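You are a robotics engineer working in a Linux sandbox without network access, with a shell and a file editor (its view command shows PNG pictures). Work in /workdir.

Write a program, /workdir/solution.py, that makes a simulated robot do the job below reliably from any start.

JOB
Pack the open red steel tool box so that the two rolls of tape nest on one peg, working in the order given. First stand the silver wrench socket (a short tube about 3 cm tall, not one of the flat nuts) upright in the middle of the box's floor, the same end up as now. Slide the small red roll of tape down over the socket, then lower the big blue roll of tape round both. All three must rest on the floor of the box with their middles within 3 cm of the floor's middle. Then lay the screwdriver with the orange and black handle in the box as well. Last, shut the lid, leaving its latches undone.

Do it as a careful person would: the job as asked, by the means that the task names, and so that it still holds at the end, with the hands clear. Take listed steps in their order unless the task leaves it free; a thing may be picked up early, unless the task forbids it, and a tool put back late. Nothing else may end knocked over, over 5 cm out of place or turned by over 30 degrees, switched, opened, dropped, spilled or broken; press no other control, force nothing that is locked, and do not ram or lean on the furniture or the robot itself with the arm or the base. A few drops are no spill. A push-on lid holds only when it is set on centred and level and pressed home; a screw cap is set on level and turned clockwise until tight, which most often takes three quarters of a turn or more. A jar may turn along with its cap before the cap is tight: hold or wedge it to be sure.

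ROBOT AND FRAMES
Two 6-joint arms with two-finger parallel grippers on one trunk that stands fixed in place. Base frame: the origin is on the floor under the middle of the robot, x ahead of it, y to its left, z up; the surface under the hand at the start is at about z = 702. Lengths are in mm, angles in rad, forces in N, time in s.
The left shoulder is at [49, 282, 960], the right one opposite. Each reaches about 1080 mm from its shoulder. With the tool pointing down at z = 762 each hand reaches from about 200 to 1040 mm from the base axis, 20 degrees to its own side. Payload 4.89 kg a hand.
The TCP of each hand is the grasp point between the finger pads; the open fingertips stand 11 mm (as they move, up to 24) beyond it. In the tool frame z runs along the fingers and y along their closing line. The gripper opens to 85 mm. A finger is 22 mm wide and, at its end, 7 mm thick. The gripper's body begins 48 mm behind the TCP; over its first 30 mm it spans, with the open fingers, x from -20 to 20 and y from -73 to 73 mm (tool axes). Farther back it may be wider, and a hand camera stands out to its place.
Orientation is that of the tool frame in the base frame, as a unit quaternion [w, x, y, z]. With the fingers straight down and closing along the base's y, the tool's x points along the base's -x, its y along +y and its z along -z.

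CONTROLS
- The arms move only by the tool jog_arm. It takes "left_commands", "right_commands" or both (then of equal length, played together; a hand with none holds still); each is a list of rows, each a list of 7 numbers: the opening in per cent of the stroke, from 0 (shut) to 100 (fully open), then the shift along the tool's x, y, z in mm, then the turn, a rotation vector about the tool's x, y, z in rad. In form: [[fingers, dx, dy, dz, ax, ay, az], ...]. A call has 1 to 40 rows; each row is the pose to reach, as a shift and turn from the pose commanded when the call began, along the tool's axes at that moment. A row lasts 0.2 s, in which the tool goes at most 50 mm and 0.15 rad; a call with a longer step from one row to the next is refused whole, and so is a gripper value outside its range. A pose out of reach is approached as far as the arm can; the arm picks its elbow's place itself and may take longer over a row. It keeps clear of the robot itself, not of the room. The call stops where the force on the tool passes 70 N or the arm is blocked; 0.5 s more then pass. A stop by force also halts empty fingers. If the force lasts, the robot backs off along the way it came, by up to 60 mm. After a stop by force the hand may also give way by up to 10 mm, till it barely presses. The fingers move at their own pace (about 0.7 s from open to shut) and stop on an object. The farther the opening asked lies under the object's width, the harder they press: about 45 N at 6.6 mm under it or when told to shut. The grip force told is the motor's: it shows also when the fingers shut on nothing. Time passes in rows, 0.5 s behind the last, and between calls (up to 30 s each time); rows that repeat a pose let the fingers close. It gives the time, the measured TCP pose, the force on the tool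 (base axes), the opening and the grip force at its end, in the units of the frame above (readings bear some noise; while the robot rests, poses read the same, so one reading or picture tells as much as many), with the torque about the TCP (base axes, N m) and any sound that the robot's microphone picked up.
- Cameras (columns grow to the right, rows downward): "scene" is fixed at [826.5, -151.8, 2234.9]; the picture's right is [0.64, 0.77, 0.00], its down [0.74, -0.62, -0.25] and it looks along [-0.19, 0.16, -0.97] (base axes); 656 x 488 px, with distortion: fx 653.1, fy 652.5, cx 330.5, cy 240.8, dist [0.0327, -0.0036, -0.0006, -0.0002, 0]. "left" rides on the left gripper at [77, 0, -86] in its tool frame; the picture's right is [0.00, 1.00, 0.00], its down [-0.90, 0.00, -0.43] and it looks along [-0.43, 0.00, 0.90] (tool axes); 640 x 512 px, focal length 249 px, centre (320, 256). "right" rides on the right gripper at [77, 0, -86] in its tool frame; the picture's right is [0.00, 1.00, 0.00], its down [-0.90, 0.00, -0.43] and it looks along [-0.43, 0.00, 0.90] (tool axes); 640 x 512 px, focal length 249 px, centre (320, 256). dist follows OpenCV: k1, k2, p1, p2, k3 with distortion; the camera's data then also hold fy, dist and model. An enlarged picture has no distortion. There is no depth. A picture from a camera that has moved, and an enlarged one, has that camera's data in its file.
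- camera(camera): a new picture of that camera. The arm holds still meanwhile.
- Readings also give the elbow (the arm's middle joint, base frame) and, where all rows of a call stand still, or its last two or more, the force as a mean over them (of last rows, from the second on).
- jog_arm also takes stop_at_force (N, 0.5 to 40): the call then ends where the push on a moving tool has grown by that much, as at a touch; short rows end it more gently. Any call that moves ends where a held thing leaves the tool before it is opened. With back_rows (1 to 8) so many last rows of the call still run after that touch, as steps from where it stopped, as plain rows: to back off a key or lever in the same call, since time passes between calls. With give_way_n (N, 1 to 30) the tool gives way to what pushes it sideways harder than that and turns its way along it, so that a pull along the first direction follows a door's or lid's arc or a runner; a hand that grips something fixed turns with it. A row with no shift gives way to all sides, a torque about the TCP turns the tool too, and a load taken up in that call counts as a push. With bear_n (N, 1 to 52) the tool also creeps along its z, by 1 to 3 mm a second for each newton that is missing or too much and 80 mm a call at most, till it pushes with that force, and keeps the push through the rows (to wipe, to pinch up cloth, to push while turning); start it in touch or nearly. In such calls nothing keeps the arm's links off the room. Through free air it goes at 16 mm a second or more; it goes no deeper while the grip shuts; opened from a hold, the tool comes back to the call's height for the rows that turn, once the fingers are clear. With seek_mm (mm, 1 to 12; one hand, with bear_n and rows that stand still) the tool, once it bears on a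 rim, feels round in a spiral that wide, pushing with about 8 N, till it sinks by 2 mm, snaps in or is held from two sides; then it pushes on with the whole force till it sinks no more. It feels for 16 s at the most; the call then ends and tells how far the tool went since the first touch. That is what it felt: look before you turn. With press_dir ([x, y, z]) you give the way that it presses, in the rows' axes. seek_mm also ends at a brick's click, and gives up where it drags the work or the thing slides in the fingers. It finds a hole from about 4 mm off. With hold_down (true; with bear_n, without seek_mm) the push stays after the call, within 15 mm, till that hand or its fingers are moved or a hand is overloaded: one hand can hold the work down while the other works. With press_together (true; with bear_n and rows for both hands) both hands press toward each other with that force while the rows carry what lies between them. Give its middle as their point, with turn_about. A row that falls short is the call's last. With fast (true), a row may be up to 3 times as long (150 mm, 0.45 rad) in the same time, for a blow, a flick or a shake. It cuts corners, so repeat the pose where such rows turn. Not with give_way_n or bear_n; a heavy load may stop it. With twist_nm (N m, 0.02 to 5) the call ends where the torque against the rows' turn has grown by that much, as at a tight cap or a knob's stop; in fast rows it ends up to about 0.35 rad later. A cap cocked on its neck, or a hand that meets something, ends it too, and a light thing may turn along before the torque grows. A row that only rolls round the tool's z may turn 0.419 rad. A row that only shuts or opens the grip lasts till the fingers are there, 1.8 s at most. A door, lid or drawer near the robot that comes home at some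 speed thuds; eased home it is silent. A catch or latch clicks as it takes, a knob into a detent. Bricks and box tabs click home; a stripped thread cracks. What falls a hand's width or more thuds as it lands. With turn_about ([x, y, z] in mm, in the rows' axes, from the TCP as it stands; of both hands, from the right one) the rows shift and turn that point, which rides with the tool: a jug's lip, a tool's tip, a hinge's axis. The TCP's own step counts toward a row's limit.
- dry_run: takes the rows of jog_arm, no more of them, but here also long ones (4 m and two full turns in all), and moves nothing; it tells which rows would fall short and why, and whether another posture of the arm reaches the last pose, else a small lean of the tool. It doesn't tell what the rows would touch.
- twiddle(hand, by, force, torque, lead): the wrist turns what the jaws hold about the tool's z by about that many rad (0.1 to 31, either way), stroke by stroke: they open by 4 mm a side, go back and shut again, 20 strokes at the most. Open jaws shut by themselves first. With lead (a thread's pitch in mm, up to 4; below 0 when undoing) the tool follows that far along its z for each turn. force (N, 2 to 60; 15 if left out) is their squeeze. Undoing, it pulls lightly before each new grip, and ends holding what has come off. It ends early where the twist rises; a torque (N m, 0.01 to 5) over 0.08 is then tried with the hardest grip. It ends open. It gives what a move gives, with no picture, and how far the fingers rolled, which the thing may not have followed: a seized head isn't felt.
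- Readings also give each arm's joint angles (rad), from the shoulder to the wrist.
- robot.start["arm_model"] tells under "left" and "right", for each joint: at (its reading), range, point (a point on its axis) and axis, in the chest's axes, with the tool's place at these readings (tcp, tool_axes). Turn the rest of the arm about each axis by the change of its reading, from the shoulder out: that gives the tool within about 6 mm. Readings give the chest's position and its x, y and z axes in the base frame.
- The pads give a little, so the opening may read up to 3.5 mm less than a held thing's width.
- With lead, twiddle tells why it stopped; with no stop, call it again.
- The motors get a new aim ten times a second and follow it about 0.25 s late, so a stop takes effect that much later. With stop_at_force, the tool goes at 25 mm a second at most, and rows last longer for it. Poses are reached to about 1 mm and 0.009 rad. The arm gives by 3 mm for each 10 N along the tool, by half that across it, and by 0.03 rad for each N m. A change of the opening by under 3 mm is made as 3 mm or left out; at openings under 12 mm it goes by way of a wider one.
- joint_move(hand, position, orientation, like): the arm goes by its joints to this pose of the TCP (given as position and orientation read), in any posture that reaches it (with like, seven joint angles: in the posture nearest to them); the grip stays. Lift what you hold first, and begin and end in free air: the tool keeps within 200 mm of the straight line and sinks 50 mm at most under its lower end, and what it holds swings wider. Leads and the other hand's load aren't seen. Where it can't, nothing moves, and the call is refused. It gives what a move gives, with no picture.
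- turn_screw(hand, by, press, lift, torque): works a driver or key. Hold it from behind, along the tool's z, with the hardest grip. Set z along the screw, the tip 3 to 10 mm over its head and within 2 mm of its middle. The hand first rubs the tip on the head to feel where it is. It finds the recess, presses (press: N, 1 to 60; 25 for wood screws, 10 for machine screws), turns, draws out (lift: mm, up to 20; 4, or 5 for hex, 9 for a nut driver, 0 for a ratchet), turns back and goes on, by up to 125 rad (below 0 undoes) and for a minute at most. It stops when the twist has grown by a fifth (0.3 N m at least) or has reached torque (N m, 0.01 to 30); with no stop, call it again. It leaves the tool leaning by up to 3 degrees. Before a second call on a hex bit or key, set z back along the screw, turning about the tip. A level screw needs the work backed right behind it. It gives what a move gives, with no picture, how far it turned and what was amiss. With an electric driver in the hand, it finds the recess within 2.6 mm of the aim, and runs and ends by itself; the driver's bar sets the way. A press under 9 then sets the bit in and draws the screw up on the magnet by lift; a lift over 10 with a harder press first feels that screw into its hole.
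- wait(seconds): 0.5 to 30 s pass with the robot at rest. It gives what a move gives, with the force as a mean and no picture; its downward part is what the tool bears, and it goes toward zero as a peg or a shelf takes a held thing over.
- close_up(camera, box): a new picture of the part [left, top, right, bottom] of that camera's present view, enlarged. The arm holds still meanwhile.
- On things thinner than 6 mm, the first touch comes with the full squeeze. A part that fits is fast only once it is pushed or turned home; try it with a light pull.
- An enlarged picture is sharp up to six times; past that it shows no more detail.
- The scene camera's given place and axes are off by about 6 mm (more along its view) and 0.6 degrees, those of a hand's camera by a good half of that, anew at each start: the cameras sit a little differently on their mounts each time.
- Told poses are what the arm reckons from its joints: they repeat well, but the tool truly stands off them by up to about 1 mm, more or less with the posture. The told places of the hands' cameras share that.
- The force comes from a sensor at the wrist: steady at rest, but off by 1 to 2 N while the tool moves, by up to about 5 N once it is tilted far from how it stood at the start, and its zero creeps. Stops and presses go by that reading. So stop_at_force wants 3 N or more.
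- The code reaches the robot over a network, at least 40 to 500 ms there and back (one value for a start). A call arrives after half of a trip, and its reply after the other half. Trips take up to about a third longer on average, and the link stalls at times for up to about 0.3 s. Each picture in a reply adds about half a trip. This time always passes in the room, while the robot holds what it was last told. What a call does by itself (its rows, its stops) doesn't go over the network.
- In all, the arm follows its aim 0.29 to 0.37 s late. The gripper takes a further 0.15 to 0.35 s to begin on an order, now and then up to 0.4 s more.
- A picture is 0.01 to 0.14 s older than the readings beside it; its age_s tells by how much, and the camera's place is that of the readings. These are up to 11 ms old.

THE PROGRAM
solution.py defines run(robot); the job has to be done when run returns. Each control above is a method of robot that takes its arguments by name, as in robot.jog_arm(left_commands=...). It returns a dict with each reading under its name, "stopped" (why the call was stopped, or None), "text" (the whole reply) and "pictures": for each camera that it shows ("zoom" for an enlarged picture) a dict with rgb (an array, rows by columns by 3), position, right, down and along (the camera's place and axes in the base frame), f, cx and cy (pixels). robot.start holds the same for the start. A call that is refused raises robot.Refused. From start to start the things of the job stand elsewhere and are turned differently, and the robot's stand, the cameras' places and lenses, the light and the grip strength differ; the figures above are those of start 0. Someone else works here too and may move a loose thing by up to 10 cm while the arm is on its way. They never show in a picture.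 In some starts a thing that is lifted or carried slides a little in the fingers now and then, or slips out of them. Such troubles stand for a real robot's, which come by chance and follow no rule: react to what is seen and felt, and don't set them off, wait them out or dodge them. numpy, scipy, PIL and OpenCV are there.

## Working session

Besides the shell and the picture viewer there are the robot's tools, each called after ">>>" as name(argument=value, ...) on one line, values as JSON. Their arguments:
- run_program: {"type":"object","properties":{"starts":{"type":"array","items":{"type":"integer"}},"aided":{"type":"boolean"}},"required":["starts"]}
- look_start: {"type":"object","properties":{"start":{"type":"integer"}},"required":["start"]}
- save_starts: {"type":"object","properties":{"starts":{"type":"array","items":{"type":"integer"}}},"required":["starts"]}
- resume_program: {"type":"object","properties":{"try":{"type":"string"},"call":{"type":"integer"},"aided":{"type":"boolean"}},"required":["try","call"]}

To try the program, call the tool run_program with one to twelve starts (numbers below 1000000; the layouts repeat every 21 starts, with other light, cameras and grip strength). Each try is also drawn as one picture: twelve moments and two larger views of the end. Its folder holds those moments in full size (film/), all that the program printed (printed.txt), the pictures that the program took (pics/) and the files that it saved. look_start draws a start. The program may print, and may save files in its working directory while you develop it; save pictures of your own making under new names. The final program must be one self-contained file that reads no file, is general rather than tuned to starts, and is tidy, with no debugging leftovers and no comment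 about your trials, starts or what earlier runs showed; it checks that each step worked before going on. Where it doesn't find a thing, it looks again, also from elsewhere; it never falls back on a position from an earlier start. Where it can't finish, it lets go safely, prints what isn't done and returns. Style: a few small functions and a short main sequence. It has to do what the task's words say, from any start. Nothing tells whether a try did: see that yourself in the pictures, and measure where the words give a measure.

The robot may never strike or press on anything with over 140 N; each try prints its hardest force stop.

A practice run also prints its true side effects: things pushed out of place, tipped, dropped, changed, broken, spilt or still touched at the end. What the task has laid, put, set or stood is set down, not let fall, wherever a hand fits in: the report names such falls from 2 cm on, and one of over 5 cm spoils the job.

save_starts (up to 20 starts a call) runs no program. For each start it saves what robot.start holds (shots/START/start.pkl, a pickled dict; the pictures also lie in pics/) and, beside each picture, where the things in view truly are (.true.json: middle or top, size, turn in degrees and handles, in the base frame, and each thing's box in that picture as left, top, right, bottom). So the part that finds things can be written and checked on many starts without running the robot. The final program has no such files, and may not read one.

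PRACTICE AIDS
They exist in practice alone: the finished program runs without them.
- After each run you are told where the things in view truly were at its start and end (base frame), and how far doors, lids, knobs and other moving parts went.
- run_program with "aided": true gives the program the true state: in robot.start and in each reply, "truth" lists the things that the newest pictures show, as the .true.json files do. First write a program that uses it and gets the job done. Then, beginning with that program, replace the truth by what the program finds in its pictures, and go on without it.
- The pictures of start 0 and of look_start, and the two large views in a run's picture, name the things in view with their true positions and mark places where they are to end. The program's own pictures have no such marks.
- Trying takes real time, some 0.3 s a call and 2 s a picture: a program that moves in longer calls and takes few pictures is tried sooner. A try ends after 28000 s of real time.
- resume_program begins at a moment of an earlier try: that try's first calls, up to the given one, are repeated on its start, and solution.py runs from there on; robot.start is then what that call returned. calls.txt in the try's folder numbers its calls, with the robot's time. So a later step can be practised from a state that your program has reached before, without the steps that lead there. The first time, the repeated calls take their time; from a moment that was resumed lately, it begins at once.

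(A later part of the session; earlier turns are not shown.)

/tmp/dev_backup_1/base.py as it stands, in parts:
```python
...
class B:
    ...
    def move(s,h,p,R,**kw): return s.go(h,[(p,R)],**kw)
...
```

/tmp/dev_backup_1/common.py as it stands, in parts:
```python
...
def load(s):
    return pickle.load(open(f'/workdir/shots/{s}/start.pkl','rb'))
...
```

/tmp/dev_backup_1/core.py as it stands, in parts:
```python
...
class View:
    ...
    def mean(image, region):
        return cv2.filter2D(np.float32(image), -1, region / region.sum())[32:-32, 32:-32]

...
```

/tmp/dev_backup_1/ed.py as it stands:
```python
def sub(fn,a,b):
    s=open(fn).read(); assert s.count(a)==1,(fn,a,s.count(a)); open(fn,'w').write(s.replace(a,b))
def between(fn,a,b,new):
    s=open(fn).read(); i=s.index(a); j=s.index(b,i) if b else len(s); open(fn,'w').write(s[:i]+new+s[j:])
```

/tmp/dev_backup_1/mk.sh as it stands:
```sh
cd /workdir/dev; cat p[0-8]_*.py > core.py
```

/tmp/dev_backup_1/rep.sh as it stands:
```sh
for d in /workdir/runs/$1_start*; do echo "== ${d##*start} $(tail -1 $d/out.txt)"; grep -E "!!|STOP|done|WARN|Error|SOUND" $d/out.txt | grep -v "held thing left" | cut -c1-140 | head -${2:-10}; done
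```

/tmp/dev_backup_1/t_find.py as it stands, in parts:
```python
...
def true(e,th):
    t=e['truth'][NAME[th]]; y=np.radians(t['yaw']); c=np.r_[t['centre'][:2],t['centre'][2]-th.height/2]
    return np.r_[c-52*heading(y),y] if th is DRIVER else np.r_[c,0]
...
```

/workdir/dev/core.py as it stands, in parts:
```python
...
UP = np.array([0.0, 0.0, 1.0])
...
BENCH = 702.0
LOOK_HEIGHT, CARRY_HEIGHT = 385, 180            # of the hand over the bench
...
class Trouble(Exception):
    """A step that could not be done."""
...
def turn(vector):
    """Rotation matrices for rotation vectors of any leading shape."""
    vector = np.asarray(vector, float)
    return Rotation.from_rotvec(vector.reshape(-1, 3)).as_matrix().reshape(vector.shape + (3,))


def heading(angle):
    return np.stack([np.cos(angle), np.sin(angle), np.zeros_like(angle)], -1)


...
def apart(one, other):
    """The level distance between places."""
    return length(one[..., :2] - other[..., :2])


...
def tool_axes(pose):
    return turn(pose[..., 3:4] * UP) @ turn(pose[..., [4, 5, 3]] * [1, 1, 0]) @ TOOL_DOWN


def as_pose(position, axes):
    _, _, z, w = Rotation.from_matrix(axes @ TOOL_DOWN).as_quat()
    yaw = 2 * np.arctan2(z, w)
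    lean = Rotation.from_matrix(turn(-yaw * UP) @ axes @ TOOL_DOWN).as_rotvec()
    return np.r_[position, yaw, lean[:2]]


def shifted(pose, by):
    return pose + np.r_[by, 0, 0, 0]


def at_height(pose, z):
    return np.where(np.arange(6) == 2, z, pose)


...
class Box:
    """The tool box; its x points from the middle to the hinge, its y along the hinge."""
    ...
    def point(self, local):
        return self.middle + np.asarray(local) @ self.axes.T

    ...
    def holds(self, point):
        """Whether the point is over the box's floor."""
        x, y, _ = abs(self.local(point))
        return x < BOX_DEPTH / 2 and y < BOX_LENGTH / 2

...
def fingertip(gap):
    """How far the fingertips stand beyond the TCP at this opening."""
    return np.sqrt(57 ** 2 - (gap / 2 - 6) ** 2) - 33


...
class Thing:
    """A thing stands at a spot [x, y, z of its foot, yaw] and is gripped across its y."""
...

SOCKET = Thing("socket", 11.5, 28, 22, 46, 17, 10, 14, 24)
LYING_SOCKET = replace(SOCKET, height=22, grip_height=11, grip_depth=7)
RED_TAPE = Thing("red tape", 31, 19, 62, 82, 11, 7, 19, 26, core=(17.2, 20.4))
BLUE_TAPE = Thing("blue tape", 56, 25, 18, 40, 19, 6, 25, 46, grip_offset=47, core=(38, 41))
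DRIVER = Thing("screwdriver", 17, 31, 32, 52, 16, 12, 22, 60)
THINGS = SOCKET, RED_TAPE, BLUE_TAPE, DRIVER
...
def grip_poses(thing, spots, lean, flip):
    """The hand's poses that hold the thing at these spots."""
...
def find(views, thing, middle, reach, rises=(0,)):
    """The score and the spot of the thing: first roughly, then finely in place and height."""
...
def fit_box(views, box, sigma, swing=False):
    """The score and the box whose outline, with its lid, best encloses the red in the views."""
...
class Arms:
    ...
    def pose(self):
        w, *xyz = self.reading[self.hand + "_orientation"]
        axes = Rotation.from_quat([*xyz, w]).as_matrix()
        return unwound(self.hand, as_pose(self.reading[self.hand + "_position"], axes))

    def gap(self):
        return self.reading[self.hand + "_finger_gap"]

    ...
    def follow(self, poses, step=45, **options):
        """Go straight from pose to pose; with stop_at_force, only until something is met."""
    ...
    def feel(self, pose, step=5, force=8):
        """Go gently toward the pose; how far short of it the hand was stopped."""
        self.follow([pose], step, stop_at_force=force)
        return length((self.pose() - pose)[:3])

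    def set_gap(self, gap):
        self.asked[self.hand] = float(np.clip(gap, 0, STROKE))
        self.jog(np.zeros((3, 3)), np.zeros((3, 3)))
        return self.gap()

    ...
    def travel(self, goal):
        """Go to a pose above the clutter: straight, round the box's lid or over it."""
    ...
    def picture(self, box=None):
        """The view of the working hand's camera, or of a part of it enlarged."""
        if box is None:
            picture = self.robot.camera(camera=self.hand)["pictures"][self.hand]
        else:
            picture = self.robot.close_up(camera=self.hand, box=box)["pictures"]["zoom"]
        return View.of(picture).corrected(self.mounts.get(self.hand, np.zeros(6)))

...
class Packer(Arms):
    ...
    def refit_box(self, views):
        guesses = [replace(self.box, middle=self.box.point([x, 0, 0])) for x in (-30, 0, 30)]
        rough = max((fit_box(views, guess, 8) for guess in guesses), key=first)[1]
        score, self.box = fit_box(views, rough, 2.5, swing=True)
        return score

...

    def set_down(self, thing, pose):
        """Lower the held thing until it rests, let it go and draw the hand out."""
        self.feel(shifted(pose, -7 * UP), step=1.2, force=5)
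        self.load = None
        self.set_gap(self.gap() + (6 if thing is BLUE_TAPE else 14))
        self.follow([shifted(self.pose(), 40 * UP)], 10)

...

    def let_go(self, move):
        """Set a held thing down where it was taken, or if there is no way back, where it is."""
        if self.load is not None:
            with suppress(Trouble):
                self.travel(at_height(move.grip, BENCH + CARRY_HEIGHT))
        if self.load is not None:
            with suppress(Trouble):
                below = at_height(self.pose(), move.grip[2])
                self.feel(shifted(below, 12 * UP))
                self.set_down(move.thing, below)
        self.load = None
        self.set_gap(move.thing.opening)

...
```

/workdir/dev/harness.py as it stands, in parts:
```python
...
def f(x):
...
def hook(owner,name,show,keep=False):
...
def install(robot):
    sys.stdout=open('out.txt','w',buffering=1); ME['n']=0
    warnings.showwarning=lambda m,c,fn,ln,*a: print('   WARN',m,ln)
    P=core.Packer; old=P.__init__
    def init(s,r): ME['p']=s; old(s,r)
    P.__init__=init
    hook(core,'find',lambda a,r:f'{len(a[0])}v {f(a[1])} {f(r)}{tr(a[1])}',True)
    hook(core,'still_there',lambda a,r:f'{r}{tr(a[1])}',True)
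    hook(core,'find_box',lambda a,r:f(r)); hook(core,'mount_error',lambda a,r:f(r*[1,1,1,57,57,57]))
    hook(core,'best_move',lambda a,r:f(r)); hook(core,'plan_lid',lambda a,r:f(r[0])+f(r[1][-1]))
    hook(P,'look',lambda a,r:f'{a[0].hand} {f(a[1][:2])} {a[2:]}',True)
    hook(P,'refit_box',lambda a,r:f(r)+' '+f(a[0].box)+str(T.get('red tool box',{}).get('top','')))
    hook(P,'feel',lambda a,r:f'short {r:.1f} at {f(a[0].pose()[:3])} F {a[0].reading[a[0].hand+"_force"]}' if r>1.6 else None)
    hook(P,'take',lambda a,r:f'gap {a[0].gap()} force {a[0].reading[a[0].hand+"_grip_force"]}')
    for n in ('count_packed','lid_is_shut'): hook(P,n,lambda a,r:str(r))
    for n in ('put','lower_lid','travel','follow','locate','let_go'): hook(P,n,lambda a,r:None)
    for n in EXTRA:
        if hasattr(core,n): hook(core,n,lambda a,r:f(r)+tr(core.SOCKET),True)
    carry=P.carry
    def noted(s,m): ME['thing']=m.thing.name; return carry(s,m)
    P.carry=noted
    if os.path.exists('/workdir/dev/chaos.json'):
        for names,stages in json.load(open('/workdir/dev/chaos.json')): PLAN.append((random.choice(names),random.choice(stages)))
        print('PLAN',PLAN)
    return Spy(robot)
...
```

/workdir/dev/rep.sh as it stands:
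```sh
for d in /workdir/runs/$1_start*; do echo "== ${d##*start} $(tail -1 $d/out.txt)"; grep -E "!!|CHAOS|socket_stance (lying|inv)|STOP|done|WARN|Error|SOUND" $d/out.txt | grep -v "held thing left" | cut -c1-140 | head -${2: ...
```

```bash
cd /workdir/dev && grep find_box ../runs/01[678]*/out.txt | sed -E 's/.*runs.//; s/.out.txt.*find_box//' | awk '{printf "%s %s %s | ", $1,$2,$NF} END{print ""}'; cat > t_box3.py <<'E'
import pickle,time
from core import *
from harness import f
L=pickle.load(open('../runs/018_start1/log.pkl','rb'))
looks=[e for e in L if e['tag']=='look' and 600 in e['args'][1:]]
for e in (looks[0],looks[3]):
  views=e['result'][0]
  for op in (85,90,95,100,105,110):
    b=Box(np.array([803.,188,702]),np.radians(-.6),np.radians(op)); t=time.time()
    r=fit_box(views,b,8,swing=True); r2=fit_box(views,r[1],2.5,swing=True); r3=fit_box(views,replace(b,middle=np.array([789.,190,702])),2.5,swing=True)
    print(op,f(r),f(r2),f(r3),round(time.time()-t,1))
E
python t_box3.py
```

```text
016_start42 (87.41 100.0)) | 016_start46 (84.56 100.2)) | 016_start48 (86.19 100.4)) | 016_start50 (81.54 99.4)) | 016_start53 (76.55 101.1)) | 016_start54 (102.49 100.7)) | 016_start55 (77.89 101.1)) | 016_start56 (87.19 100.7)) | 016_start57 (88.93 99.9)) | 016_start58 (79.92 100.0)) | 017_start50 (81.39 99.2)) | 017_start56 (87.24 100.6)) | 017_start59 (80.76 100.2)) | 017_start60 (75.22 99.6)) | 017_start61 (83.28 99.9)) | 017_start62 (90.90 100.4)) | 018_start0 (88.35 100.8)) | 018_start1 (57.37 94.7)) | 018_start1 (57.17 96.2)) | 018_start2 (72.31 100.1)) | 018_start3 (72.75 99.6)) | 018_start4 (85.43 100.4)) | 018_start5 (87.31 100.5)) | 
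85 (55.38 Box([813.4 190.4 702.0] -0.9 85.3)) (41.27 Box([813.4 190.3 702.0] -0.8 85.6)) (77.13 Box([789.6 190.7 702.0] -1.3 87.7)) 0.2
90 (149.85 Box([789.5 192.9 702.0] -1.2 100.7)) (125.35 Box([789.5 190.6 702.0] -1.3 100.7)) (80.09 Box([789.6 190.5 702.0] -1.3 90.9)) 0.2
95 (158.38 Box([789.7 190.5 702.0] -1.3 100.6)) (125.14 Box([789.7 190.5 702.0] -1.3 100.6)) (88.44 Box([789.1 190.8 702.0] -1.0 95.4)) 0.2
100 (156.53 Box([789.7 191.7 702.0] -1.4 100.7)) (123.98 Box([789.5 191.3 702.0] -1.4 100.7)) (124.64 Box([789.5 190.8 702.0] -1.2 100.7)) 0.2
105 (156.74 Box([788.9 190.0 702.0] -1.3 100.8)) (124.93 Box([789.5 191.2 702.0] -1.3 100.7)) (82.24 Box([789.7 190.4 702.0] -1.3 104.7)) 0.3
110 (97.16 Box([789.2 191.1 702.0] -1.3 115.3)) (78.39 Box([789.2 191.1 702.0] -1.3 115.9)) (78.82 Box([789.1 191.0 702.0] -1.4 109.7)) 0.2
85 (56.76 Box([812.6 190.0 702.0] -1.0 84.0)) (40.41 Box([812.5 190.0 702.0] -1.0 85.4)) (77.67 Box([790.0 190.3 702.0] -1.1 85.2)) 0.2
90 (147.69 Box([789.6 189.0 702.0] -1.2 100.6)) (120.72 Box([789.6 190.5 702.0] -1.1 100.7)) (79.69 Box([790.1 190.4 702.0] -1.1 91.0)) 0.2
95 (147.98 Box([789.5 189.9 702.0] -1.4 100.6)) (119.27 Box([789.6 190.6 702.0] -1.2 100.8)) (89.11 Box([790.0 190.9 702.0] -1.2 95.2)) 0.2
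100 (148.56 Box([789.9 190.5 702.0] -1.5 100.6)) (119.70 Box([789.6 190.2 702.0] -1.1 100.7)) (120.17 Box([789.6 190.4 702.0] -1.2 100.7)) 0.2
105 (146.05 Box([790.2 190.5 702.0] -1.0 100.5)) (121.19 Box([789.9 190.3 702.0] -1.1 100.7)) (84.01 Box([789.4 190.2 702.0] -1.2 104.8)) 0.3
110 (98.00 Box([789.4 189.9 702.0] -1.1 110.2)) (82.42 Box([789.7 190.3 702.0] -1.1 111.1)) (80.98 Box([789.4 190.3 702.0] -1.2 111.4)) 0.2
```

```bash
cd /workdir/dev && cat > t_box3.py <<'E'
import pickle,time,glob
from core import *
from harness import f
rng=np.random.default_rng(0)
def refit(views,box,sig):
    guesses=[Box(box.point([x,y,0]),box.yaw,box.opening+swing) for x,y,swing in G]
    rough=max((fit_box(views,g,sig,swing=True) for g in guesses),key=first)[1]
    return fit_box(views,rough,2.5,swing=True)
sets={'star':[(0,0,0),(60,0,0),(-60,0,0),(0,60,0),(0,-60,0),(0,0,.15),(0,0,-.15)],'cube':list(product((-50,0,50),(-50,0,50),(-.1,.1)))}
res={}
for fn in ['018_start1','018_start2','017_start50','017_start60','016_start48']:
    L=pickle.load(open(f'../runs/{fn}/log.pkl','rb'))
    e=[e for e in L if e['tag']=='look' and 600 in e['args'][1:]][-2]; views=e['result'][0]
    G=sets['cube']; s0,true=refit(views,Box(np.r_[e['args'][0][:2],702],-.02,1.75),8)
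    for k in range(6):
        b=Box(true.middle+heading(rng.uniform(0,6.3))*(100 if k%2 else 25),true.yaw+rng.uniform(-.3,.3)*(k%2),true.opening+rng.uniform(-.2,.2)*(1-k%2))
        for name,G in sets.items():
            for sig in (8,14):
                t=time.time(); s,r=refit(views,b,sig)
                res.setdefault((name,sig,k%2),[]).append((apart(r.middle,true.middle)<3 and abs(r.opening-true.opening)<.02,time.time()-t))
for k,v in res.items(): print(k,np.mean(v,0).round(2))
E
python t_box3.py
```

```text
('star', 8, 0) [1.   0.74]
('star', 14, 0) [1.   0.87]
('cube', 8, 0) [1.   1.88]
('cube', 14, 0) [1.   2.22]
('star', 8, 1) [0.4  0.75]
('star', 14, 1) [0.8  0.93]
('cube', 8, 1) [0.93 1.86]
('cube', 14, 1) [0.93 2.3 ]
```

```bash
cd /workdir/dev && python - <<'E'
from ed import *
sub('p7_job.py','''        guesses = [replace(self.box, middle=self.box.point([x, 0, 0])) for x in (-30, 0, 30)]
        rough = max((fit_box(views, guess, 8) for guess in guesses), key=first)[1]
        score, self.box = fit_box(views, rough, 2.5, swing=True)
''','''        guesses = [Box(self.box.point([x, y, 0]), self.box.yaw, self.box.opening + swing)
                   for x, y, swing in product((-50, 0, 50), (-50, 0, 50), (-0.08, 0.08))]
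        rough = max((fit_box(views, guess, 9, swing=True) for guess in guesses), key=first)[1]
        score, self.box = fit_box(views, rough, 2.5, swing=True)
''')
sub('p2_plan.py','Thing("socket", 11.5, 28, 22, 46, 17, 10, 14, 24)','Thing("socket", 11.5, 28, 22, 46, 15, 10, 14, 24)')
sub('p2_plan.py','56, 25, 18, 40, 19, 6, 25, 46,','56, 25, 18, 40, 13, 9, 25, 46,')
between('p7_job.py','    def set_down(','    def let_go(','''    def set_down(self, thing, pose, beyond=7):
        """Lower the held thing until it rests, let it go and draw the hand out."""
        self.feel(shifted(pose, -beyond * UP), step=1.2, force=5)
        self.load = None
        self.set_gap(self.gap() + (6 if thing is BLUE_TAPE else 14))
        self.follow([shifted(self.pose(), 40 * UP)], 10)

    def approach(self, thing, pose):
        """Bring the held thing to just over where it is to rest."""
        if self.feel(shifted(pose, 9 * UP), step=3, force=6) > (3 if thing.core else 8):
            raise Trouble(f"something is in the way of the {thing.name}")

    def put(self, move):
        thing, release = move.thing, move.release
        self.travel(at_height(release, BENCH + CARRY_HEIGHT))
        self.feel(shifted(release, 50 * UP))
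        if thing.core:
            expected = move.target[:3] + (self.pose() - release)[:3]
            score, seen = find([self.picture()], thing, expected, 20, (0, -8))
            if score > 0.5:
                release = shifted(release, expected - seen[:3])
                self.feel(shifted(release, 38 * UP))
        if thing is BLUE_TAPE and self.box.holds(release):
            return self.put_round(release, heading(move.target[3] + np.pi / 2))
        self.approach(thing, release)
        self.set_down(thing, release)

    def put_round(self, release, outward):
        """Set the blue roll down round the red one, though only a fingertip fits between them.

        It goes down far side first, and off centre toward the side on which it is held.
        """
        axes = turn(0.09 * np.cross(outward, UP)) @ tool_axes(release)
        release = as_pose(release[:3] + 9 * UP - 2 * outward, axes)
        self.approach(BLUE_TAPE, release)
        release = shifted(release, 7 * outward)
        self.approach(BLUE_TAPE, release)
        self.set_down(BLUE_TAPE, release, beyond=0)

''')
sub('harness.py',"for n in ('put','lower_lid'","""for n in ('approach','set_down','set_gap'): hook(P,n,lambda a,r,n=n:snap(a[0]) if DETAIL and ME.get('thing')==DETAIL and a[0].pose()[2]<800 else None)
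    for n in ('put','lower_lid'""")
sub('harness.py',"PLAN=[]\n","""PLAN=[]; DETAIL=os.path.exists('/workdir/dev/detail') and 'blue tape'
def snap(p):
    p.picture(); return f"{f(p.pose())} gap {p.gap()} F {p.reading[p.hand+'_force']} "+' '.join(f"{T[n]['centre']}/{T[n]['tilt']}" for n in ('masking tape','insulating tape','socket'))
""")
E
sh mk.sh; touch detail; cat > ../solution.py <<'E'
import sys; sys.path.insert(0,'/workdir/dev')
import harness
def run(robot): harness.run(robot)
E
python - <<'E'
import sys; sys.path.insert(0,'/workdir/dev')
from core import *
for th in THINGS:
    for lean in (0,.3):
        g=grip_poses(th,np.array([0,0,0,0.]),lean,0); print(th.name,lean,g.round(1),(g[:3]+fingertip(th.width)*tool_axes(g)[:,2]).round(1))
E
```

```text
socket 0 [ 0.   0.  28.8  0.   0.   0. ] [0. 0. 5.]
socket 0.3 [ 4.1  0.  31.4  0.   0.   0.3] [-3.   0.   8.7]
red tape 0 [ 0.   0.  22.2  0.   0.   0. ] [0. 0. 4.]
red tape 0.3 [ 3.3  0.  25.   0.   0.   0.3] [-2.1  0.   7.6]
blue tape 0 [ 0.  47.  27.9  0.   0.   0. ] [ 0. 47.  4.]
blue tape 0.3 [ 4.4 47.  28.4  0.   0.   0.3] [-2.7 47.   5.6]
screwdriver 0 [ 0.   0.  27.1  0.   0.   0. ] [0. 0. 4.]
screwdriver 0.3 [ 3.3  0.  29.9  0.   0.   0.3] [-3.5  0.   7.8]
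```

>>> run_program(starts=[2,1,63], aided=true)

```text
start 2: the program ran to its end; ended at 1015 s after 432 calls; force stops 0; side effects: none; picture: runs/023_start2/film.png
truly, at the start (base frame, mm): socket middle [543.0, 49.0, 716.0], turned 149.0 degrees; red tool box top [739.0, 189.0, 705.0], turned -91.0 degrees; insulating tape middle [384.0, -421.0, 711.0], turned -138.0 degrees; masking tape middle [362.0, -161.0, 714.0], turned -51.0 degrees; cross screwdriver middle [504.0, -86.0, 717.0], turned -101.0 degrees; tool box lid middle [905.0, 186.0, 896.0], turned to 100.0 degrees (shut 0.0, open 100.0); crimper anvil middle [574.0, 276.0, 819.0], slid to -0.0 (shut 0.0, open 11.0); left tool box latch middle [599.0, 332.0, 754.0], turned to 55.3 degrees (shut 0.0, open 60.0); crimper jaws middle [538.0, 272.0, 728.0], turned to -0.0 degrees (shut 0.0, open 6.0); rubber mallet middle [444.0, 247.0, 732.0], turned -127.0 degrees; corner bead crimper middle [554.0, 416.0, 746.0], turned -84.0 degrees; red tool box middle [739.0, 189.0, 740.0], turned -91.0 degrees; right tool box latch middle [592.0, 53.0, 752.0], turned to 60.0 degrees (shut 0.0, open 60.0); spark plugs carton middle [615.0, -125.0, 729.0], turned -99.0 degrees; blue brake pad box lid middle [633.0, 537.0, 756.0], turned to -0.0 degrees (shut 0.0, open 150.0)
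truly, at the end (base frame, mm): socket middle [740.0, 191.0, 719.0], turned -135.0 degrees; red tool box top [739.0, 189.0, 705.0], turned -91.0 degrees; insulating tape middle [742.0, 193.0, 714.0], turned -118.0 degrees; masking tape middle [744.0, 199.0, 717.0], turned -29.0 degrees; tool box lid middle [738.0, 189.0, 799.0], turned to -0.0 degrees (shut 0.0, open 100.0); fuel bottle cap middle [650.0, -700.0, 886.0], turned -90.0 degrees
truly, parts that move: tool box lid turns from 0 (shut) to 100 (open) degrees: 100 at the start, -0 to 100 on the way, -0 at the end; crimper anvil slides from 0 (shut) to 11 (open) mm: -0 at the start, -0 to -0 on the way, -0 at the end; left tool box latch turns from 0 (shut) to 60 (open) degrees: 55.3 at the start, 55.3 to 55.5 on the way, 55.5 at the end; crimper jaws turns from 0 (shut) to 6 (open) degrees: -0 at the start, -0 to -0 on the way, -0 at the end; right tool box latch turns from 0 (shut) to 60 (open) degrees: 60 at the start, 60 to 60 on the way, 60 at the end; blue brake pad box lid turns from 0 (shut) to 150 (open) degrees: -0 at the start, -0 to -0 on the way, -0 at the end; white hub carton right flap turns from -90 (shut) to 176 (open) degrees: 175 at the start, 175 to 175 on the way, 175 at the end; green brake pad box lid turns from 0 (shut) to 150 (open) degrees: -0 at the start, -0 to -0 on the way, -0 at the end

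start 1: the program ran to its end; ended at 594 s after 278 calls; force stops 0; side effects: none; picture: runs/023_start1/film.png
truly, at the start (base frame, mm): socket middle [388.0, -216.0, 716.0], turned 9.0 degrees; red tool box top [789.0, 189.0, 705.0], turned -91.0 degrees; insulating tape middle [391.0, -371.0, 711.0], turned 125.0 degrees; masking tape middle [574.0, -435.0, 714.0], turned 64.0 degrees; cross screwdriver middle [532.0, -148.0, 717.0], turned 63.0 degrees; tool box lid middle [955.0, 185.0, 896.0], turned to 100.0 degrees (shut 0.0, open 100.0); crimper anvil middle [624.0, 276.0, 819.0], slid to -0.0 (shut 0.0, open 11.0); right tool box latch middle [642.0, 53.0, 752.0], turned to 60.0 degrees (shut 0.0, open 60.0); crimper jaws middle [588.0, 272.0, 728.0], turned to -0.0 degrees (shut 0.0, open 6.0); rubber mallet middle [494.0, 247.0, 732.0], turned -127.0 degrees; left tool box latch middle [649.0, 332.0, 754.0], turned to 55.3 degrees (shut 0.0, open 60.0); spark plugs carton middle [665.0, -125.0, 729.0], turned -99.0 degrees; corner bead crimper middle [604.0, 416.0, 746.0], turned -84.0 degrees; red tool box middle [789.0, 189.0, 740.0], turned -91.0 degrees
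truly, at the end (base frame, mm): cross screwdriver middle [742.0, 267.0, 720.0], turned -122.0 degrees; tool box lid middle [788.0, 189.0, 799.0], turned to -0.0 degrees (shut 0.0, open 100.0); fuel bottle cap middle [700.0, -700.0, 886.0], turned -90.0 degrees
truly, parts that move: tool box lid turns from 0 (shut) to 100 (open) degrees: 100 at the start, -0 to 100 on the way, -0 at the end; crimper anvil slides from 0 (shut) to 11 (open) mm: -0 at the start, -0 to -0 on the way, -0 at the end; right tool box latch turns from 0 (shut) to 60 (open) degrees: 60 at the start, 60 to 60 on the way, 60 at the end; crimper jaws turns from 0 (shut) to 6 (open) degrees: -0 at the start, -0 to -0 on the way, -0 at the end; left tool box latch turns from 0 (shut) to 60 (open) degrees: 55.3 at the start, 54.9 to 55.4 on the way, 54.9 at the end; white hub carton right flap turns from -90 (shut) to 176 (open) degrees: 175 at the start, 175 to 175 on the way, 175 at the end; green brake pad box lid turns from 0 (shut) to 150 (open) degrees: -0 at the start, -0 to -0 on the way, -0 at the end; white hub carton left flap turns from -90 (shut) to 176 (open) degrees: 175.5 at the start, 175.5 to 175.5 on the way, 175.5 at the end

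start 63: the program ran to its end; ended at 519 s after 238 calls; force stops 0; side effects: none; picture: runs/023_start63/film.png
truly, at the start (base frame, mm): socket middle [317.0, -118.0, 716.0], turned 179.0 degrees; red tool box top [739.0, 240.0, 705.0], turned -91.0 degrees; insulating tape middle [435.0, -363.0, 711.0], turned 119.0 degrees; masking tape middle [496.0, -245.0, 714.0], turned -91.0 degrees; cross screwdriver middle [409.0, 68.0, 717.0], turned 162.0 degrees; tool box lid middle [905.0, 236.0, 896.0], turned to 100.0 degrees (shut 0.0, open 100.0); crimper anvil middle [574.0, 326.0, 819.0], slid to -0.0 (shut 0.0, open 11.0); left tool box latch middle [599.0, 383.0, 754.0], turned to 55.3 degrees (shut 0.0, open 60.0); rubber mallet middle [444.0, 297.0, 732.0], turned -127.0 degrees; crimper jaws middle [538.0, 322.0, 728.0], turned to -0.0 degrees (shut 0.0, open 6.0); spark plugs carton middle [615.0, -75.0, 729.0], turned -99.0 degrees; corner bead crimper middle [554.0, 466.0, 746.0], turned -84.0 degrees; right tool box latch middle [592.0, 103.0, 752.0], turned to 60.0 degrees (shut 0.0, open 60.0)
truly, at the end (base frame, mm): masking tape middle [739.0, 243.0, 717.0], turned -60.0 degrees; cross screwdriver middle [691.0, 166.0, 720.0], turned 118.0 degrees; tool box lid middle [738.0, 239.0, 799.0], turned to -0.0 degrees (shut 0.0, open 100.0); fuel bottle cap middle [650.0, -650.0, 886.0], turned -90.0 degrees
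truly, parts that move: tool box lid turns from 0 (shut) to 100 (open) degrees: 100 at the start, -0 to 100 on the way, -0 at the end; crimper anvil slides from 0 (shut) to 11 (open) mm: -0 at the start, -0 to -0 on the way, -0 at the end; left tool box latch turns from 0 (shut) to 60 (open) degrees: 55.3 at the start, 55.2 to 55.4 on the way, 55.2 at the end; crimper jaws turns from 0 (shut) to 6 (open) degrees: -0 at the start, -0 to -0 on the way, -0 at the end; right tool box latch turns from 0 (shut) to 60 (open) degrees: 60 at the start, 60 to 60 on the way, 60 at the end; white hub carton right flap turns from -90 (shut) to 176 (open) degrees: 175 at the start, 175 to 175 on the way, 175 at the end; green brake pad box lid turns from 0 (shut) to 150 (open) degrees: -0 at the start, -0 to -0 on the way, -0 at the end; blue brake pad box lid turns from 0 (shut) to 150 (open) degrees: -0 at the start, -0 to -0 on the way, -0 at the end
```

```bash
cd /workdir/dev && sh rep.sh 023; grep -h -E "approach|set_down|set_gap" ../runs/023_*/out.txt | cut -c1-200
```

```text
== 1 cpu 59 calls 278
   !! take: Mishap('the red tape has been moved') pose [391.3 -371.8 780.4 -1.05 -0.00 -0.01] gap 81.9 t=217.4
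   SOUND heard: thud 572.4
done: the box is packed and shut
== 2 cpu 81 calls 432
   !! follow: Mishap('a thing slipped out of the fingers') pose [738.4 190.3 769.4 0.53 -0.00 -0.10] gap 0.0 t=166.2
   229 #103 socket_stance inverted TRUE [686.0, 178.0, 719.0] tilt 180 yaw 84.0
   323 #141 socket_stance lying TRUE [453.0, 113.0, 712.0] tilt 80 yaw 14.0
   SOUND heard: thud 356.3
   !! follow: Mishap('a thing slipped out of the fingers') pose [383.5 21.8 881.1 -0.48 0.01 0.80] gap 0.0 t=356.3
   402 #174 socket_stance lying TRUE [381.0, 22.0, 712.0] tilt 90 yaw 170.0
   SOUND heard: thud 607.1
   !! follow: Mishap('a thing slipped out of the fingers') pose [498.1 -228.9 882.6 0.28 -0.00 0.10] gap 8.0 t=607.1
   SOUND heard: thud 989.5
done: the box is packed and shut
== 63 cpu 55 calls 238
   SOUND heard: thud 496.4
done: the box is packed and shut
   384 #183 set_gap [587.4 -390.1 731.3 -0.26 0.00 0.10] gap 17.9 F [0.7, -0.1, 0.9] [574.0, -434.0, 715.0]/0 [793.0, 190.0, 714.0]/0 [791.0, 190.0, 719.0]/0
   401 #190 approach [779.4 148.3 750.8 2.88 0.09 0.10] gap 17.6 F [0.5, -0.6, -0.9] [792.0, 191.0, 730.0]/5 [793.0, 190.0, 714.0]/0 [791.0, 190.0, 719.0]/0
   403 #192 approach [777.3 141.4 749.9 2.89 0.09 0.10] gap 17.6 F [0.6, -0.3, -0.6] [790.0, 185.0, 730.0]/5 [793.0, 190.0, 714.0]/0 [791.0, 190.0, 719.0]/0
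   407 #195 set_gap [778.1 142.5 741.4 2.89 0.08 0.10] gap 23.7 F [0.2, -0.4, 0.4] [791.0, 188.0, 717.0]/0 [795.0, 196.0, 714.0]/0 [792.0, 191.0, 719.0]/0
   409 #197 set_down [778.5 142.6 781.0 2.89 0.08 0.10] gap 23.7 F [0.1, -0.6, 0.0] [791.0, 188.0, 717.0]/0 [795.0, 196.0, 714.0]/0 [792.0, 191.0, 719.0]/0
   776 #336 set_gap [395.3 -126.8 730.9 -0.78 0.01 0.00] gap 18.9 F [-0.2, 0.1, 0.6] [363.0, -160.0, 715.0]/0 [741.0, 192.0, 714.0]/0 [740.0, 191.0, 719.0]/0
   793 #343 approach [753.2 233.7 754.3 -0.26 0.09 -0.00] gap 16.6 F [-0.6, 0.5, -0.4] [742.0, 192.0, 731.0]/6 [741.0, 192.0, 714.0]/0 [740.0, 191.0, 719.0]/0
   795 #345 approach [754.2 240.5 753.8 -0.26 0.09 0.00] gap 16.6 F [-0.7, 0.3, -0.9] [743.0, 198.0, 730.0]/6 [741.0, 192.0, 714.0]/0 [740.0, 191.0, 719.0]/0
   800 #348 set_gap [754.5 241.4 744.6 -0.26 0.09 -0.00] gap 22.1 F [-0.7, 0.3, 0.3] [744.0, 199.0, 717.0]/0 [742.0, 193.0, 714.0]/0 [740.0, 191.0, 719.0]/0
   802 #350 set_down [754.6 241.0 784.6 -0.26 0.09 -0.00] gap 22.4 F [-0.5, 0.4, -0.1] [744.0, 199.0, 717.0]/0 [742.0, 193.0, 714.0]/0 [740.0, 191.0, 719.0]/0
   315 #144 set_gap [528.7 -211.7 731.0 -0.79 0.00 -0.00] gap 16.6 F [-0.2, 0.6, 2.7] [496.0, -244.0, 715.0]/0 [739.0, 239.0, 714.0]/0 [738.0, 239.0, 719.0]/0
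   330 #151 approach [749.7 280.7 751.0 -0.26 0.09 0.01] gap 16.6 F [0.0, 0.9, -1.4] [738.0, 238.0, 731.0]/5 [739.0, 239.0, 714.0]/0 [738.0, 239.0, 719.0]/0
   332 #153 approach [752.0 287.8 750.6 -0.26 0.09 0.01] gap 16.6 F [0.1, 0.3, -2.1] [741.0, 245.0, 730.0]/5 [739.0, 239.0, 714.0]/0 [738.0, 239.0, 719.0]/0
   337 #156 set_gap [751.4 288.0 742.0 -0.27 0.09 -0.01] gap 22.7 F [0.0, 0.8, -0.8] [739.0, 243.0, 717.0]/0 [738.0, 236.0, 714.0]/0 [738.0, 239.0, 719.0]/0
   339 #158 set_down [751.4 288.3 782.4 -0.27 0.09 -0.01] gap 22.7 F [0.1, 0.6, -1.2] [739.0, 243.0, 717.0]/0 [738.0, 236.0, 714.0]/0 [738.0, 239.0, 719.0]/0
```

```bash
cd /workdir/dev && rm detail; echo '[[["red tape"],[2,2,3]],[["blue tape"],[2,2,3]],[["screwdriver"],[2,2,3]]]' > chaos.json
```

```text
(no output)
```

>>> run_program(starts=[6,7,9,10,11,12], aided=true)

```text
start 6: the program ran to its end; ended at 796 s after 357 calls; force stops 0; side effects: screwdriver was dropped, not set down; insulating tape was dropped, not set down; insulating tape was let fall 7 cm into its place; cross screwdriver was let fall 15 cm into its place; picture: runs/024_start6/film.png
truly, at the start (base frame, mm): socket middle [281.0, -269.0, 716.0], turned -5.0 degrees; red tool box top [739.0, 139.0, 705.0], turned -91.0 degrees; insulating tape middle [352.0, -305.0, 711.0], turned -22.0 degrees; masking tape middle [490.0, -407.0, 714.0], turned -109.0 degrees; cross screwdriver middle [403.0, -40.0, 717.0], turned -158.0 degrees; tool box lid middle [905.0, 136.0, 896.0], turned to 100.0 degrees (shut 0.0, open 100.0); crimper anvil middle [574.0, 226.0, 819.0], slid to -0.0 (shut 0.0, open 11.0); right tool box latch middle [592.0, 3.0, 752.0], turned to 60.0 degrees (shut 0.0, open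 60.0); left tool box latch middle [599.0, 282.0, 754.0], turned to 55.3 degrees (shut 0.0, open 60.0); crimper jaws middle [538.0, 222.0, 728.0], turned to -0.0 degrees (shut 0.0, open 6.0); rubber mallet middle [444.0, 197.0, 732.0], turned -127.0 degrees; corner bead crimper middle [554.0, 366.0, 746.0], turned -84.0 degrees; red tool box middle [739.0, 139.0, 740.0], turned -91.0 degrees
truly, at the end (base frame, mm): cross screwdriver middle [739.0, 198.0, 720.0], turned -31.0 degrees; tool box lid middle [738.0, 139.0, 799.0], turned to -0.0 degrees (shut 0.0, open 100.0); fuel bottle cap middle [650.0, -750.0, 886.0], turned -90.0 degrees
truly, parts that move: tool box lid turns from 0 (shut) to 100 (open) degrees: 100 at the start, -0 to 100 on the way, -0 at the end; crimper anvil slides from 0 (shut) to 11 (open) mm: -0 at the start, -0 to -0 on the way, -0 at the end; right tool box latch turns from 0 (shut) to 60 (open) degrees: 60 at the start, 60 to 60 on the way, 60 at the end; left tool box latch turns from 0 (shut) to 60 (open) degrees: 55.3 at the start, 55 to 55.5 on the way, 55 at the end; crimper jaws turns from 0 (shut) to 6 (open) degrees: -0 at the start, -0 to -0 on the way, -0 at the end; white hub carton right flap turns from -90 (shut) to 176 (open) degrees: 175 at the start, 175 to 175 on the way, 175 at the end; green brake pad box lid turns from 0 (shut) to 150 (open) degrees: -0 at the start, -0 to -0 on the way, -0 at the end; blue brake pad box lid turns from 0 (shut) to 150 (open) degrees: -0 at the start, -0 to -0 on the way, -0 at the end

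start 7: the program ran to its end; ended at 594 s after 218 calls; force stops 0; side effects: screwdriver was dropped, not set down; insulating tape was dropped, not set down; tape roll was dropped, not set down; insulating tape was let fall 9 cm into its place; masking tape was let fall 15 cm into its place; cross screwdriver was let fall 14 cm into its place; picture: runs/024_start7/film.png
truly, at the start (base frame, mm): socket middle [408.0, -200.0, 716.0], turned 146.0 degrees; red tool box top [739.0, 139.0, 705.0], turned -91.0 degrees; insulating tape middle [369.0, -429.0, 711.0], turned 174.0 degrees; masking tape middle [594.0, -395.0, 714.0], turned 11.0 degrees; cross screwdriver middle [330.0, -81.0, 717.0], turned -148.0 degrees; tool box lid middle [905.0, 136.0, 896.0], turned to 100.0 degrees (shut 0.0, open 100.0); crimper anvil middle [574.0, 226.0, 819.0], slid to -0.0 (shut 0.0, open 11.0); spark plugs carton middle [615.0, -175.0, 729.0], turned -99.0 degrees; rubber stamp middle [870.0, -240.0, 741.0], turned -80.0 degrees; left tool box latch middle [599.0, 282.0, 754.0], turned to 55.3 degrees (shut 0.0, open 60.0); rubber mallet middle [444.0, 197.0, 732.0], turned -127.0 degrees; ink pad middle [910.0, -380.0, 710.0], turned -90.0 degrees; crimper jaws middle [538.0, 222.0, 728.0], turned to -0.0 degrees (shut 0.0, open 6.0); fuel bottle cap middle [650.0, -750.0, 886.0], turned -90.0 degrees
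truly, at the end (base frame, mm): cross screwdriver middle [675.0, 156.0, 720.0], turned -114.0 degrees; tool box lid middle [738.0, 139.0, 799.0], turned to -0.0 degrees (shut 0.0, open 100.0); fuel bottle cap middle [650.0, -750.0, 886.0], turned -90.0 degrees
truly, parts that move: tool box lid turns from 0 (shut) to 100 (open) degrees: 100 at the start, -0 to 100 on the way, -0 at the end; crimper anvil slides from 0 (shut) to 11 (open) mm: -0 at the start, -0 to -0 on the way, -0 at the end; left tool box latch turns from 0 (shut) to 60 (open) degrees: 55.3 at the start, 55.2 to 55.4 on the way, 55.2 at the end; crimper jaws turns from 0 (shut) to 6 (open) degrees: -0 at the start, -0 to -0 on the way, -0 at the end; right tool box latch turns from 0 (shut) to 60 (open) degrees: 60 at the start, 60 to 60 on the way, 60 at the end; white hub carton right flap turns from -90 (shut) to 176 (open) degrees: 175 at the start, 175 to 175 on the way, 175 at the end; green brake pad box lid turns from 0 (shut) to 150 (open) degrees: -0 at the start, -0 to -0 on the way, -0 at the end; parts scale tare button slides from 0 (shut) to 2 (open) mm: -0 at the start, -0 to -0 on the way, -0 at the end

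start 9: the program ran to its end; ended at 591 s after 291 calls; force stops 0; side effects: screwdriver was dropped, not set down; masking tape was let fall 5 cm into its place; cross screwdriver was let fall 16 cm into its place; picture: runs/024_start9/film.png
truly, at the start (base frame, mm): socket middle [383.0, -89.0, 716.0], turned -48.0 degrees; red tool box top [789.0, 189.0, 705.0], turned -91.0 degrees; insulating tape middle [525.0, -191.0, 711.0], turned -79.0 degrees; masking tape middle [385.0, -374.0, 714.0], turned -25.0 degrees; cross screwdriver middle [408.0, -30.0, 717.0], turned -2.0 degrees; tool box lid middle [955.0, 185.0, 896.0], turned to 100.0 degrees (shut 0.0, open 100.0); crimper anvil middle [624.0, 276.0, 819.0], slid to -0.0 (shut 0.0, open 11.0); left tool box latch middle [649.0, 332.0, 754.0], turned to 55.3 degrees (shut 0.0, open 60.0); spark plugs carton middle [665.0, -125.0, 729.0], turned -99.0 degrees; rubber mallet middle [494.0, 247.0, 732.0], turned -127.0 degrees; crimper jaws middle [588.0, 272.0, 728.0], turned to -0.0 degrees (shut 0.0, open 6.0); right tool box latch middle [642.0, 53.0, 752.0], turned to 60.0 degrees (shut 0.0, open 60.0); corner bead crimper middle [604.0, 416.0, 746.0], turned -84.0 degrees; red tool box middle [789.0, 189.0, 740.0], turned -91.0 degrees
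truly, at the end (base frame, mm): cross screwdriver middle [765.0, 67.0, 713.0], turned 143.0 degrees; tool box lid middle [788.0, 189.0, 799.0], turned to -0.0 degrees (shut 0.0, open 100.0); fuel bottle cap middle [700.0, -700.0, 886.0], turned -90.0 degrees
truly, parts that move: tool box lid turns from 0 (shut) to 100 (open) degrees: 100 at the start, -0 to 100 on the way, -0 at the end; crimper anvil slides from 0 (shut) to 11 (open) mm: -0 at the start, -0 to -0 on the way, -0 at the end; left tool box latch turns from 0 (shut) to 60 (open) degrees: 55.3 at the start, 55.1 to 55.4 on the way, 55.1 at the end; crimper jaws turns from 0 (shut) to 6 (open) degrees: -0 at the start, -0 to -0 on the way, -0 at the end; right tool box latch turns from 0 (shut) to 60 (open) degrees: 60 at the start, 60 to 60 on the way, 60 at the end; white hub carton right flap turns from -90 (shut) to 176 (open) degrees: 175 at the start, 175 to 175 on the way, 175 at the end; green brake pad box lid turns from 0 (shut) to 150 (open) degrees: -0 at the start, -0 to -0 on the way, -0 at the end; blue brake pad box lid turns from 0 (shut) to 150 (open) degrees: -0 at the start, -0 to -0 on the way, -0 at the end

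start 10: the program ran to its end; ended at 1084 s after 468 calls; force stops 0; side effects: insulating tape was dropped, not set down; insulating tape was let fall 8 cm into its place; picture: runs/024_start10/film.png
truly, at the start (base frame, mm): socket middle [499.0, 64.0, 716.0], turned -104.0 degrees; red tool box top [724.0, 228.0, 705.0], turned 89.0 degrees; insulating tape middle [323.0, 6.0, 711.0], turned 26.0 degrees; masking tape middle [483.0, -244.0, 714.0], turned -40.0 degrees; cross screwdriver middle [340.0, 80.0, 717.0], turned 0.0 degrees; tool box lid middle [558.0, 233.0, 896.0], turned to 100.0 degrees (shut 0.0, open 100.0); crimper anvil middle [518.0, 344.0, 819.0], slid to -0.0 (shut 0.0, open 11.0); rubber mallet middle [394.0, 303.0, 732.0], turned -126.0 degrees; crimper jaws middle [483.0, 339.0, 728.0], turned to -0.0 degrees (shut 0.0, open 6.0); corner bead crimper middle [495.0, 484.0, 746.0], turned -82.0 degrees; spark plugs carton middle [565.0, -75.0, 729.0], turned -99.0 degrees; blue brake pad box lid middle [583.0, 587.0, 756.0], turned to -0.0 degrees (shut 0.0, open 150.0)
truly, at the end (base frame, mm): insulating tape middle [720.0, 230.0, 714.0], turned 75.0 degrees; masking tape middle [721.0, 222.0, 717.0], turned 45.0 degrees; cross screwdriver middle [707.0, 310.0, 717.0], turned -155.0 degrees; tool box lid middle [724.0, 228.0, 799.0], turned to -0.0 degrees (shut 0.0, open 100.0); fuel bottle cap middle [600.0, -650.0, 886.0], turned -90.0 degrees
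truly, parts that move: tool box lid turns from 0 (shut) to 100 (open) degrees: 100 at the start, -0 to 100 on the way, -0 at the end; crimper anvil slides from 0 (shut) to 11 (open) mm: -0 at the start, -0 to -0 on the way, -0 at the end; crimper jaws turns from 0 (shut) to 6 (open) degrees: -0 at the start, -0 to -0 on the way, -0 at the end; blue brake pad box lid turns from 0 (shut) to 150 (open) degrees: -0 at the start, -0 to -0 on the way, -0 at the end; left tool box latch turns from 0 (shut) to 60 (open) degrees: 60 at the start, 60 to 60 on the way, 60 at the end; right tool box latch turns from 0 (shut) to 60 (open) degrees: 60 at the start, 60 to 60 on the way, 60 at the end; white hub carton right flap turns from -90 (shut) to 176 (open) degrees: 175 at the start, 175 to 175 on the way, 175 at the end; green brake pad box lid turns from 0 (shut) to 150 (open) degrees: -0 at the start, -0 to -0 on the way, -0 at the end

start 11: the program ran to its end; ended at 1361 s after 588 calls; force stops 0; side effects: insulating tape was let fall 5 cm into its place; picture: runs/024_start11/film.png
truly, at the start (base frame, mm): socket middle [458.0, -186.0, 716.0], turned 39.0 degrees; red tool box top [739.0, 189.0, 705.0], turned -91.0 degrees; insulating tape middle [312.0, -145.0, 711.0], turned 52.0 degrees; masking tape middle [305.0, -281.0, 714.0], turned 170.0 degrees; cross screwdriver middle [252.0, 16.0, 717.0], turned 90.0 degrees; tool box lid middle [905.0, 186.0, 896.0], turned to 100.0 degrees (shut 0.0, open 100.0); crimper anvil middle [574.0, 276.0, 819.0], slid to -0.0 (shut 0.0, open 11.0); spark plugs carton middle [615.0, -125.0, 729.0], turned -99.0 degrees; left tool box latch middle [599.0, 332.0, 754.0], turned to 55.3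 degrees (shut 0.0, open 60.0); rubber mallet middle [444.0, 247.0, 732.0], turned -127.0 degrees; right tool box latch middle [592.0, 53.0, 752.0], turned to 60.0 degrees (shut 0.0, open 60.0); crimper jaws middle [538.0, 272.0, 728.0], turned to -0.0 degrees (shut 0.0, open 6.0)
truly, at the end (base frame, mm): socket middle [741.0, 189.0, 719.0], turned 68.0 degrees; red tool box top [739.0, 189.0, 705.0], turned -91.0 degrees; insulating tape middle [739.0, 184.0, 714.0], turned 79.0 degrees; masking tape middle [737.0, 176.0, 717.0], turned -14.0 degrees; cross screwdriver middle [743.0, 62.0, 720.0], turned -23.0 degrees; tool box lid middle [738.0, 189.0, 799.0], turned to -0.0 degrees (shut 0.0, open 100.0); fuel bottle cap middle [650.0, -700.0, 886.0], turned -90.0 degrees
truly, parts that move: tool box lid turns from 0 (shut) to 100 (open) degrees: 100 at the start, -0 to 100 on the way, -0 at the end; crimper anvil slides from 0 (shut) to 11 (open) mm: -0 at the start, -0 to -0 on the way, -0 at the end; left tool box latch turns from 0 (shut) to 60 (open) degrees: 55.3 at the start, 55.3 to 55.9 on the way, 55.7 at the end; right tool box latch turns from 0 (shut) to 60 (open) degrees: 60 at the start, 60 to 60 on the way, 60 at the end; crimper jaws turns from 0 (shut) to 6 (open) degrees: -0 at the start, -0 to -0 on the way, -0 at the end; white hub carton right flap turns from -90 (shut) to 176 (open) degrees: 175 at the start, 175 to 175 on the way, 175 at the end; green brake pad box lid turns from 0 (shut) to 150 (open) degrees: -0 at the start, -0 to -0 on the way, -0 at the end; blue brake pad box lid turns from 0 (shut) to 150 (open) degrees: -0 at the start, -0 to -0 on the way, -0 at the end

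start 12: the program ran to its end; ended at 607 s after 298 calls; force stops 0; side effects: tape roll was dropped, not set down; screwdriver was dropped, not set down; masking tape was let fall 6 cm into its place; cross screwdriver was let fall 15 cm into its place; picture: runs/024_start12/film.png
truly, at the start (base frame, mm): socket middle [277.0, -207.0, 716.0], turned 101.0 degrees; red tool box top [739.0, 189.0, 705.0], turned -91.0 degrees; insulating tape middle [297.0, -115.0, 711.0], turned 87.0 degrees; masking tape middle [409.0, -296.0, 714.0], turned 67.0 degrees; cross screwdriver middle [418.0, 2.0, 717.0], turned -17.0 degrees; tool box lid middle [905.0, 186.0, 896.0], turned to 100.0 degrees (shut 0.0, open 100.0); crimper anvil middle [574.0, 276.0, 819.0], slid to -0.0 (shut 0.0, open 11.0); spark plugs carton middle [615.0, -125.0, 729.0], turned -99.0 degrees; rubber mallet middle [444.0, 247.0, 732.0], turned -127.0 degrees; left tool box latch middle [599.0, 332.0, 754.0], turned to 55.3 degrees (shut 0.0, open 60.0); crimper jaws middle [538.0, 272.0, 728.0], turned to -0.0 degrees (shut 0.0, open 6.0); right tool box latch middle [592.0, 53.0, 752.0], turned to 60.0 degrees (shut 0.0, open 60.0); corner bead crimper middle [554.0, 416.0, 746.0], turned -84.0 degrees
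truly, at the end (base frame, mm): cross screwdriver middle [702.0, 103.0, 720.0], turned 133.0 degrees; tool box lid middle [738.0, 189.0, 799.0], turned to -0.0 degrees (shut 0.0, open 100.0); fuel bottle cap middle [650.0, -700.0, 886.0], turned -90.0 degrees
truly, parts that move: tool box lid turns from 0 (shut) to 100 (open) degrees: 100 at the start, -0 to 100 on the way, -0 at the end; crimper anvil slides from 0 (shut) to 11 (open) mm: -0 at the start, -0 to -0 on the way, -0 at the end; left tool box latch turns from 0 (shut) to 60 (open) degrees: 55.3 at the start, 55.3 to 55.5 on the way, 55.5 at the end; crimper jaws turns from 0 (shut) to 6 (open) degrees: -0 at the start, -0 to -0 on the way, -0 at the end; right tool box latch turns from 0 (shut) to 60 (open) degrees: 60 at the start, 60 to 60 on the way, 60 at the end; white hub carton right flap turns from -90 (shut) to 176 (open) degrees: 175 at the start, 175 to 175 on the way, 175 at the end; green brake pad box lid turns from 0 (shut) to 150 (open) degrees: -0 at the start, -0 to -0 on the way, -0 at the end; blue brake pad box lid turns from 0 (shut) to 150 (open) degrees: -0 at the start, -0 to -0 on the way, -0 at the end
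```

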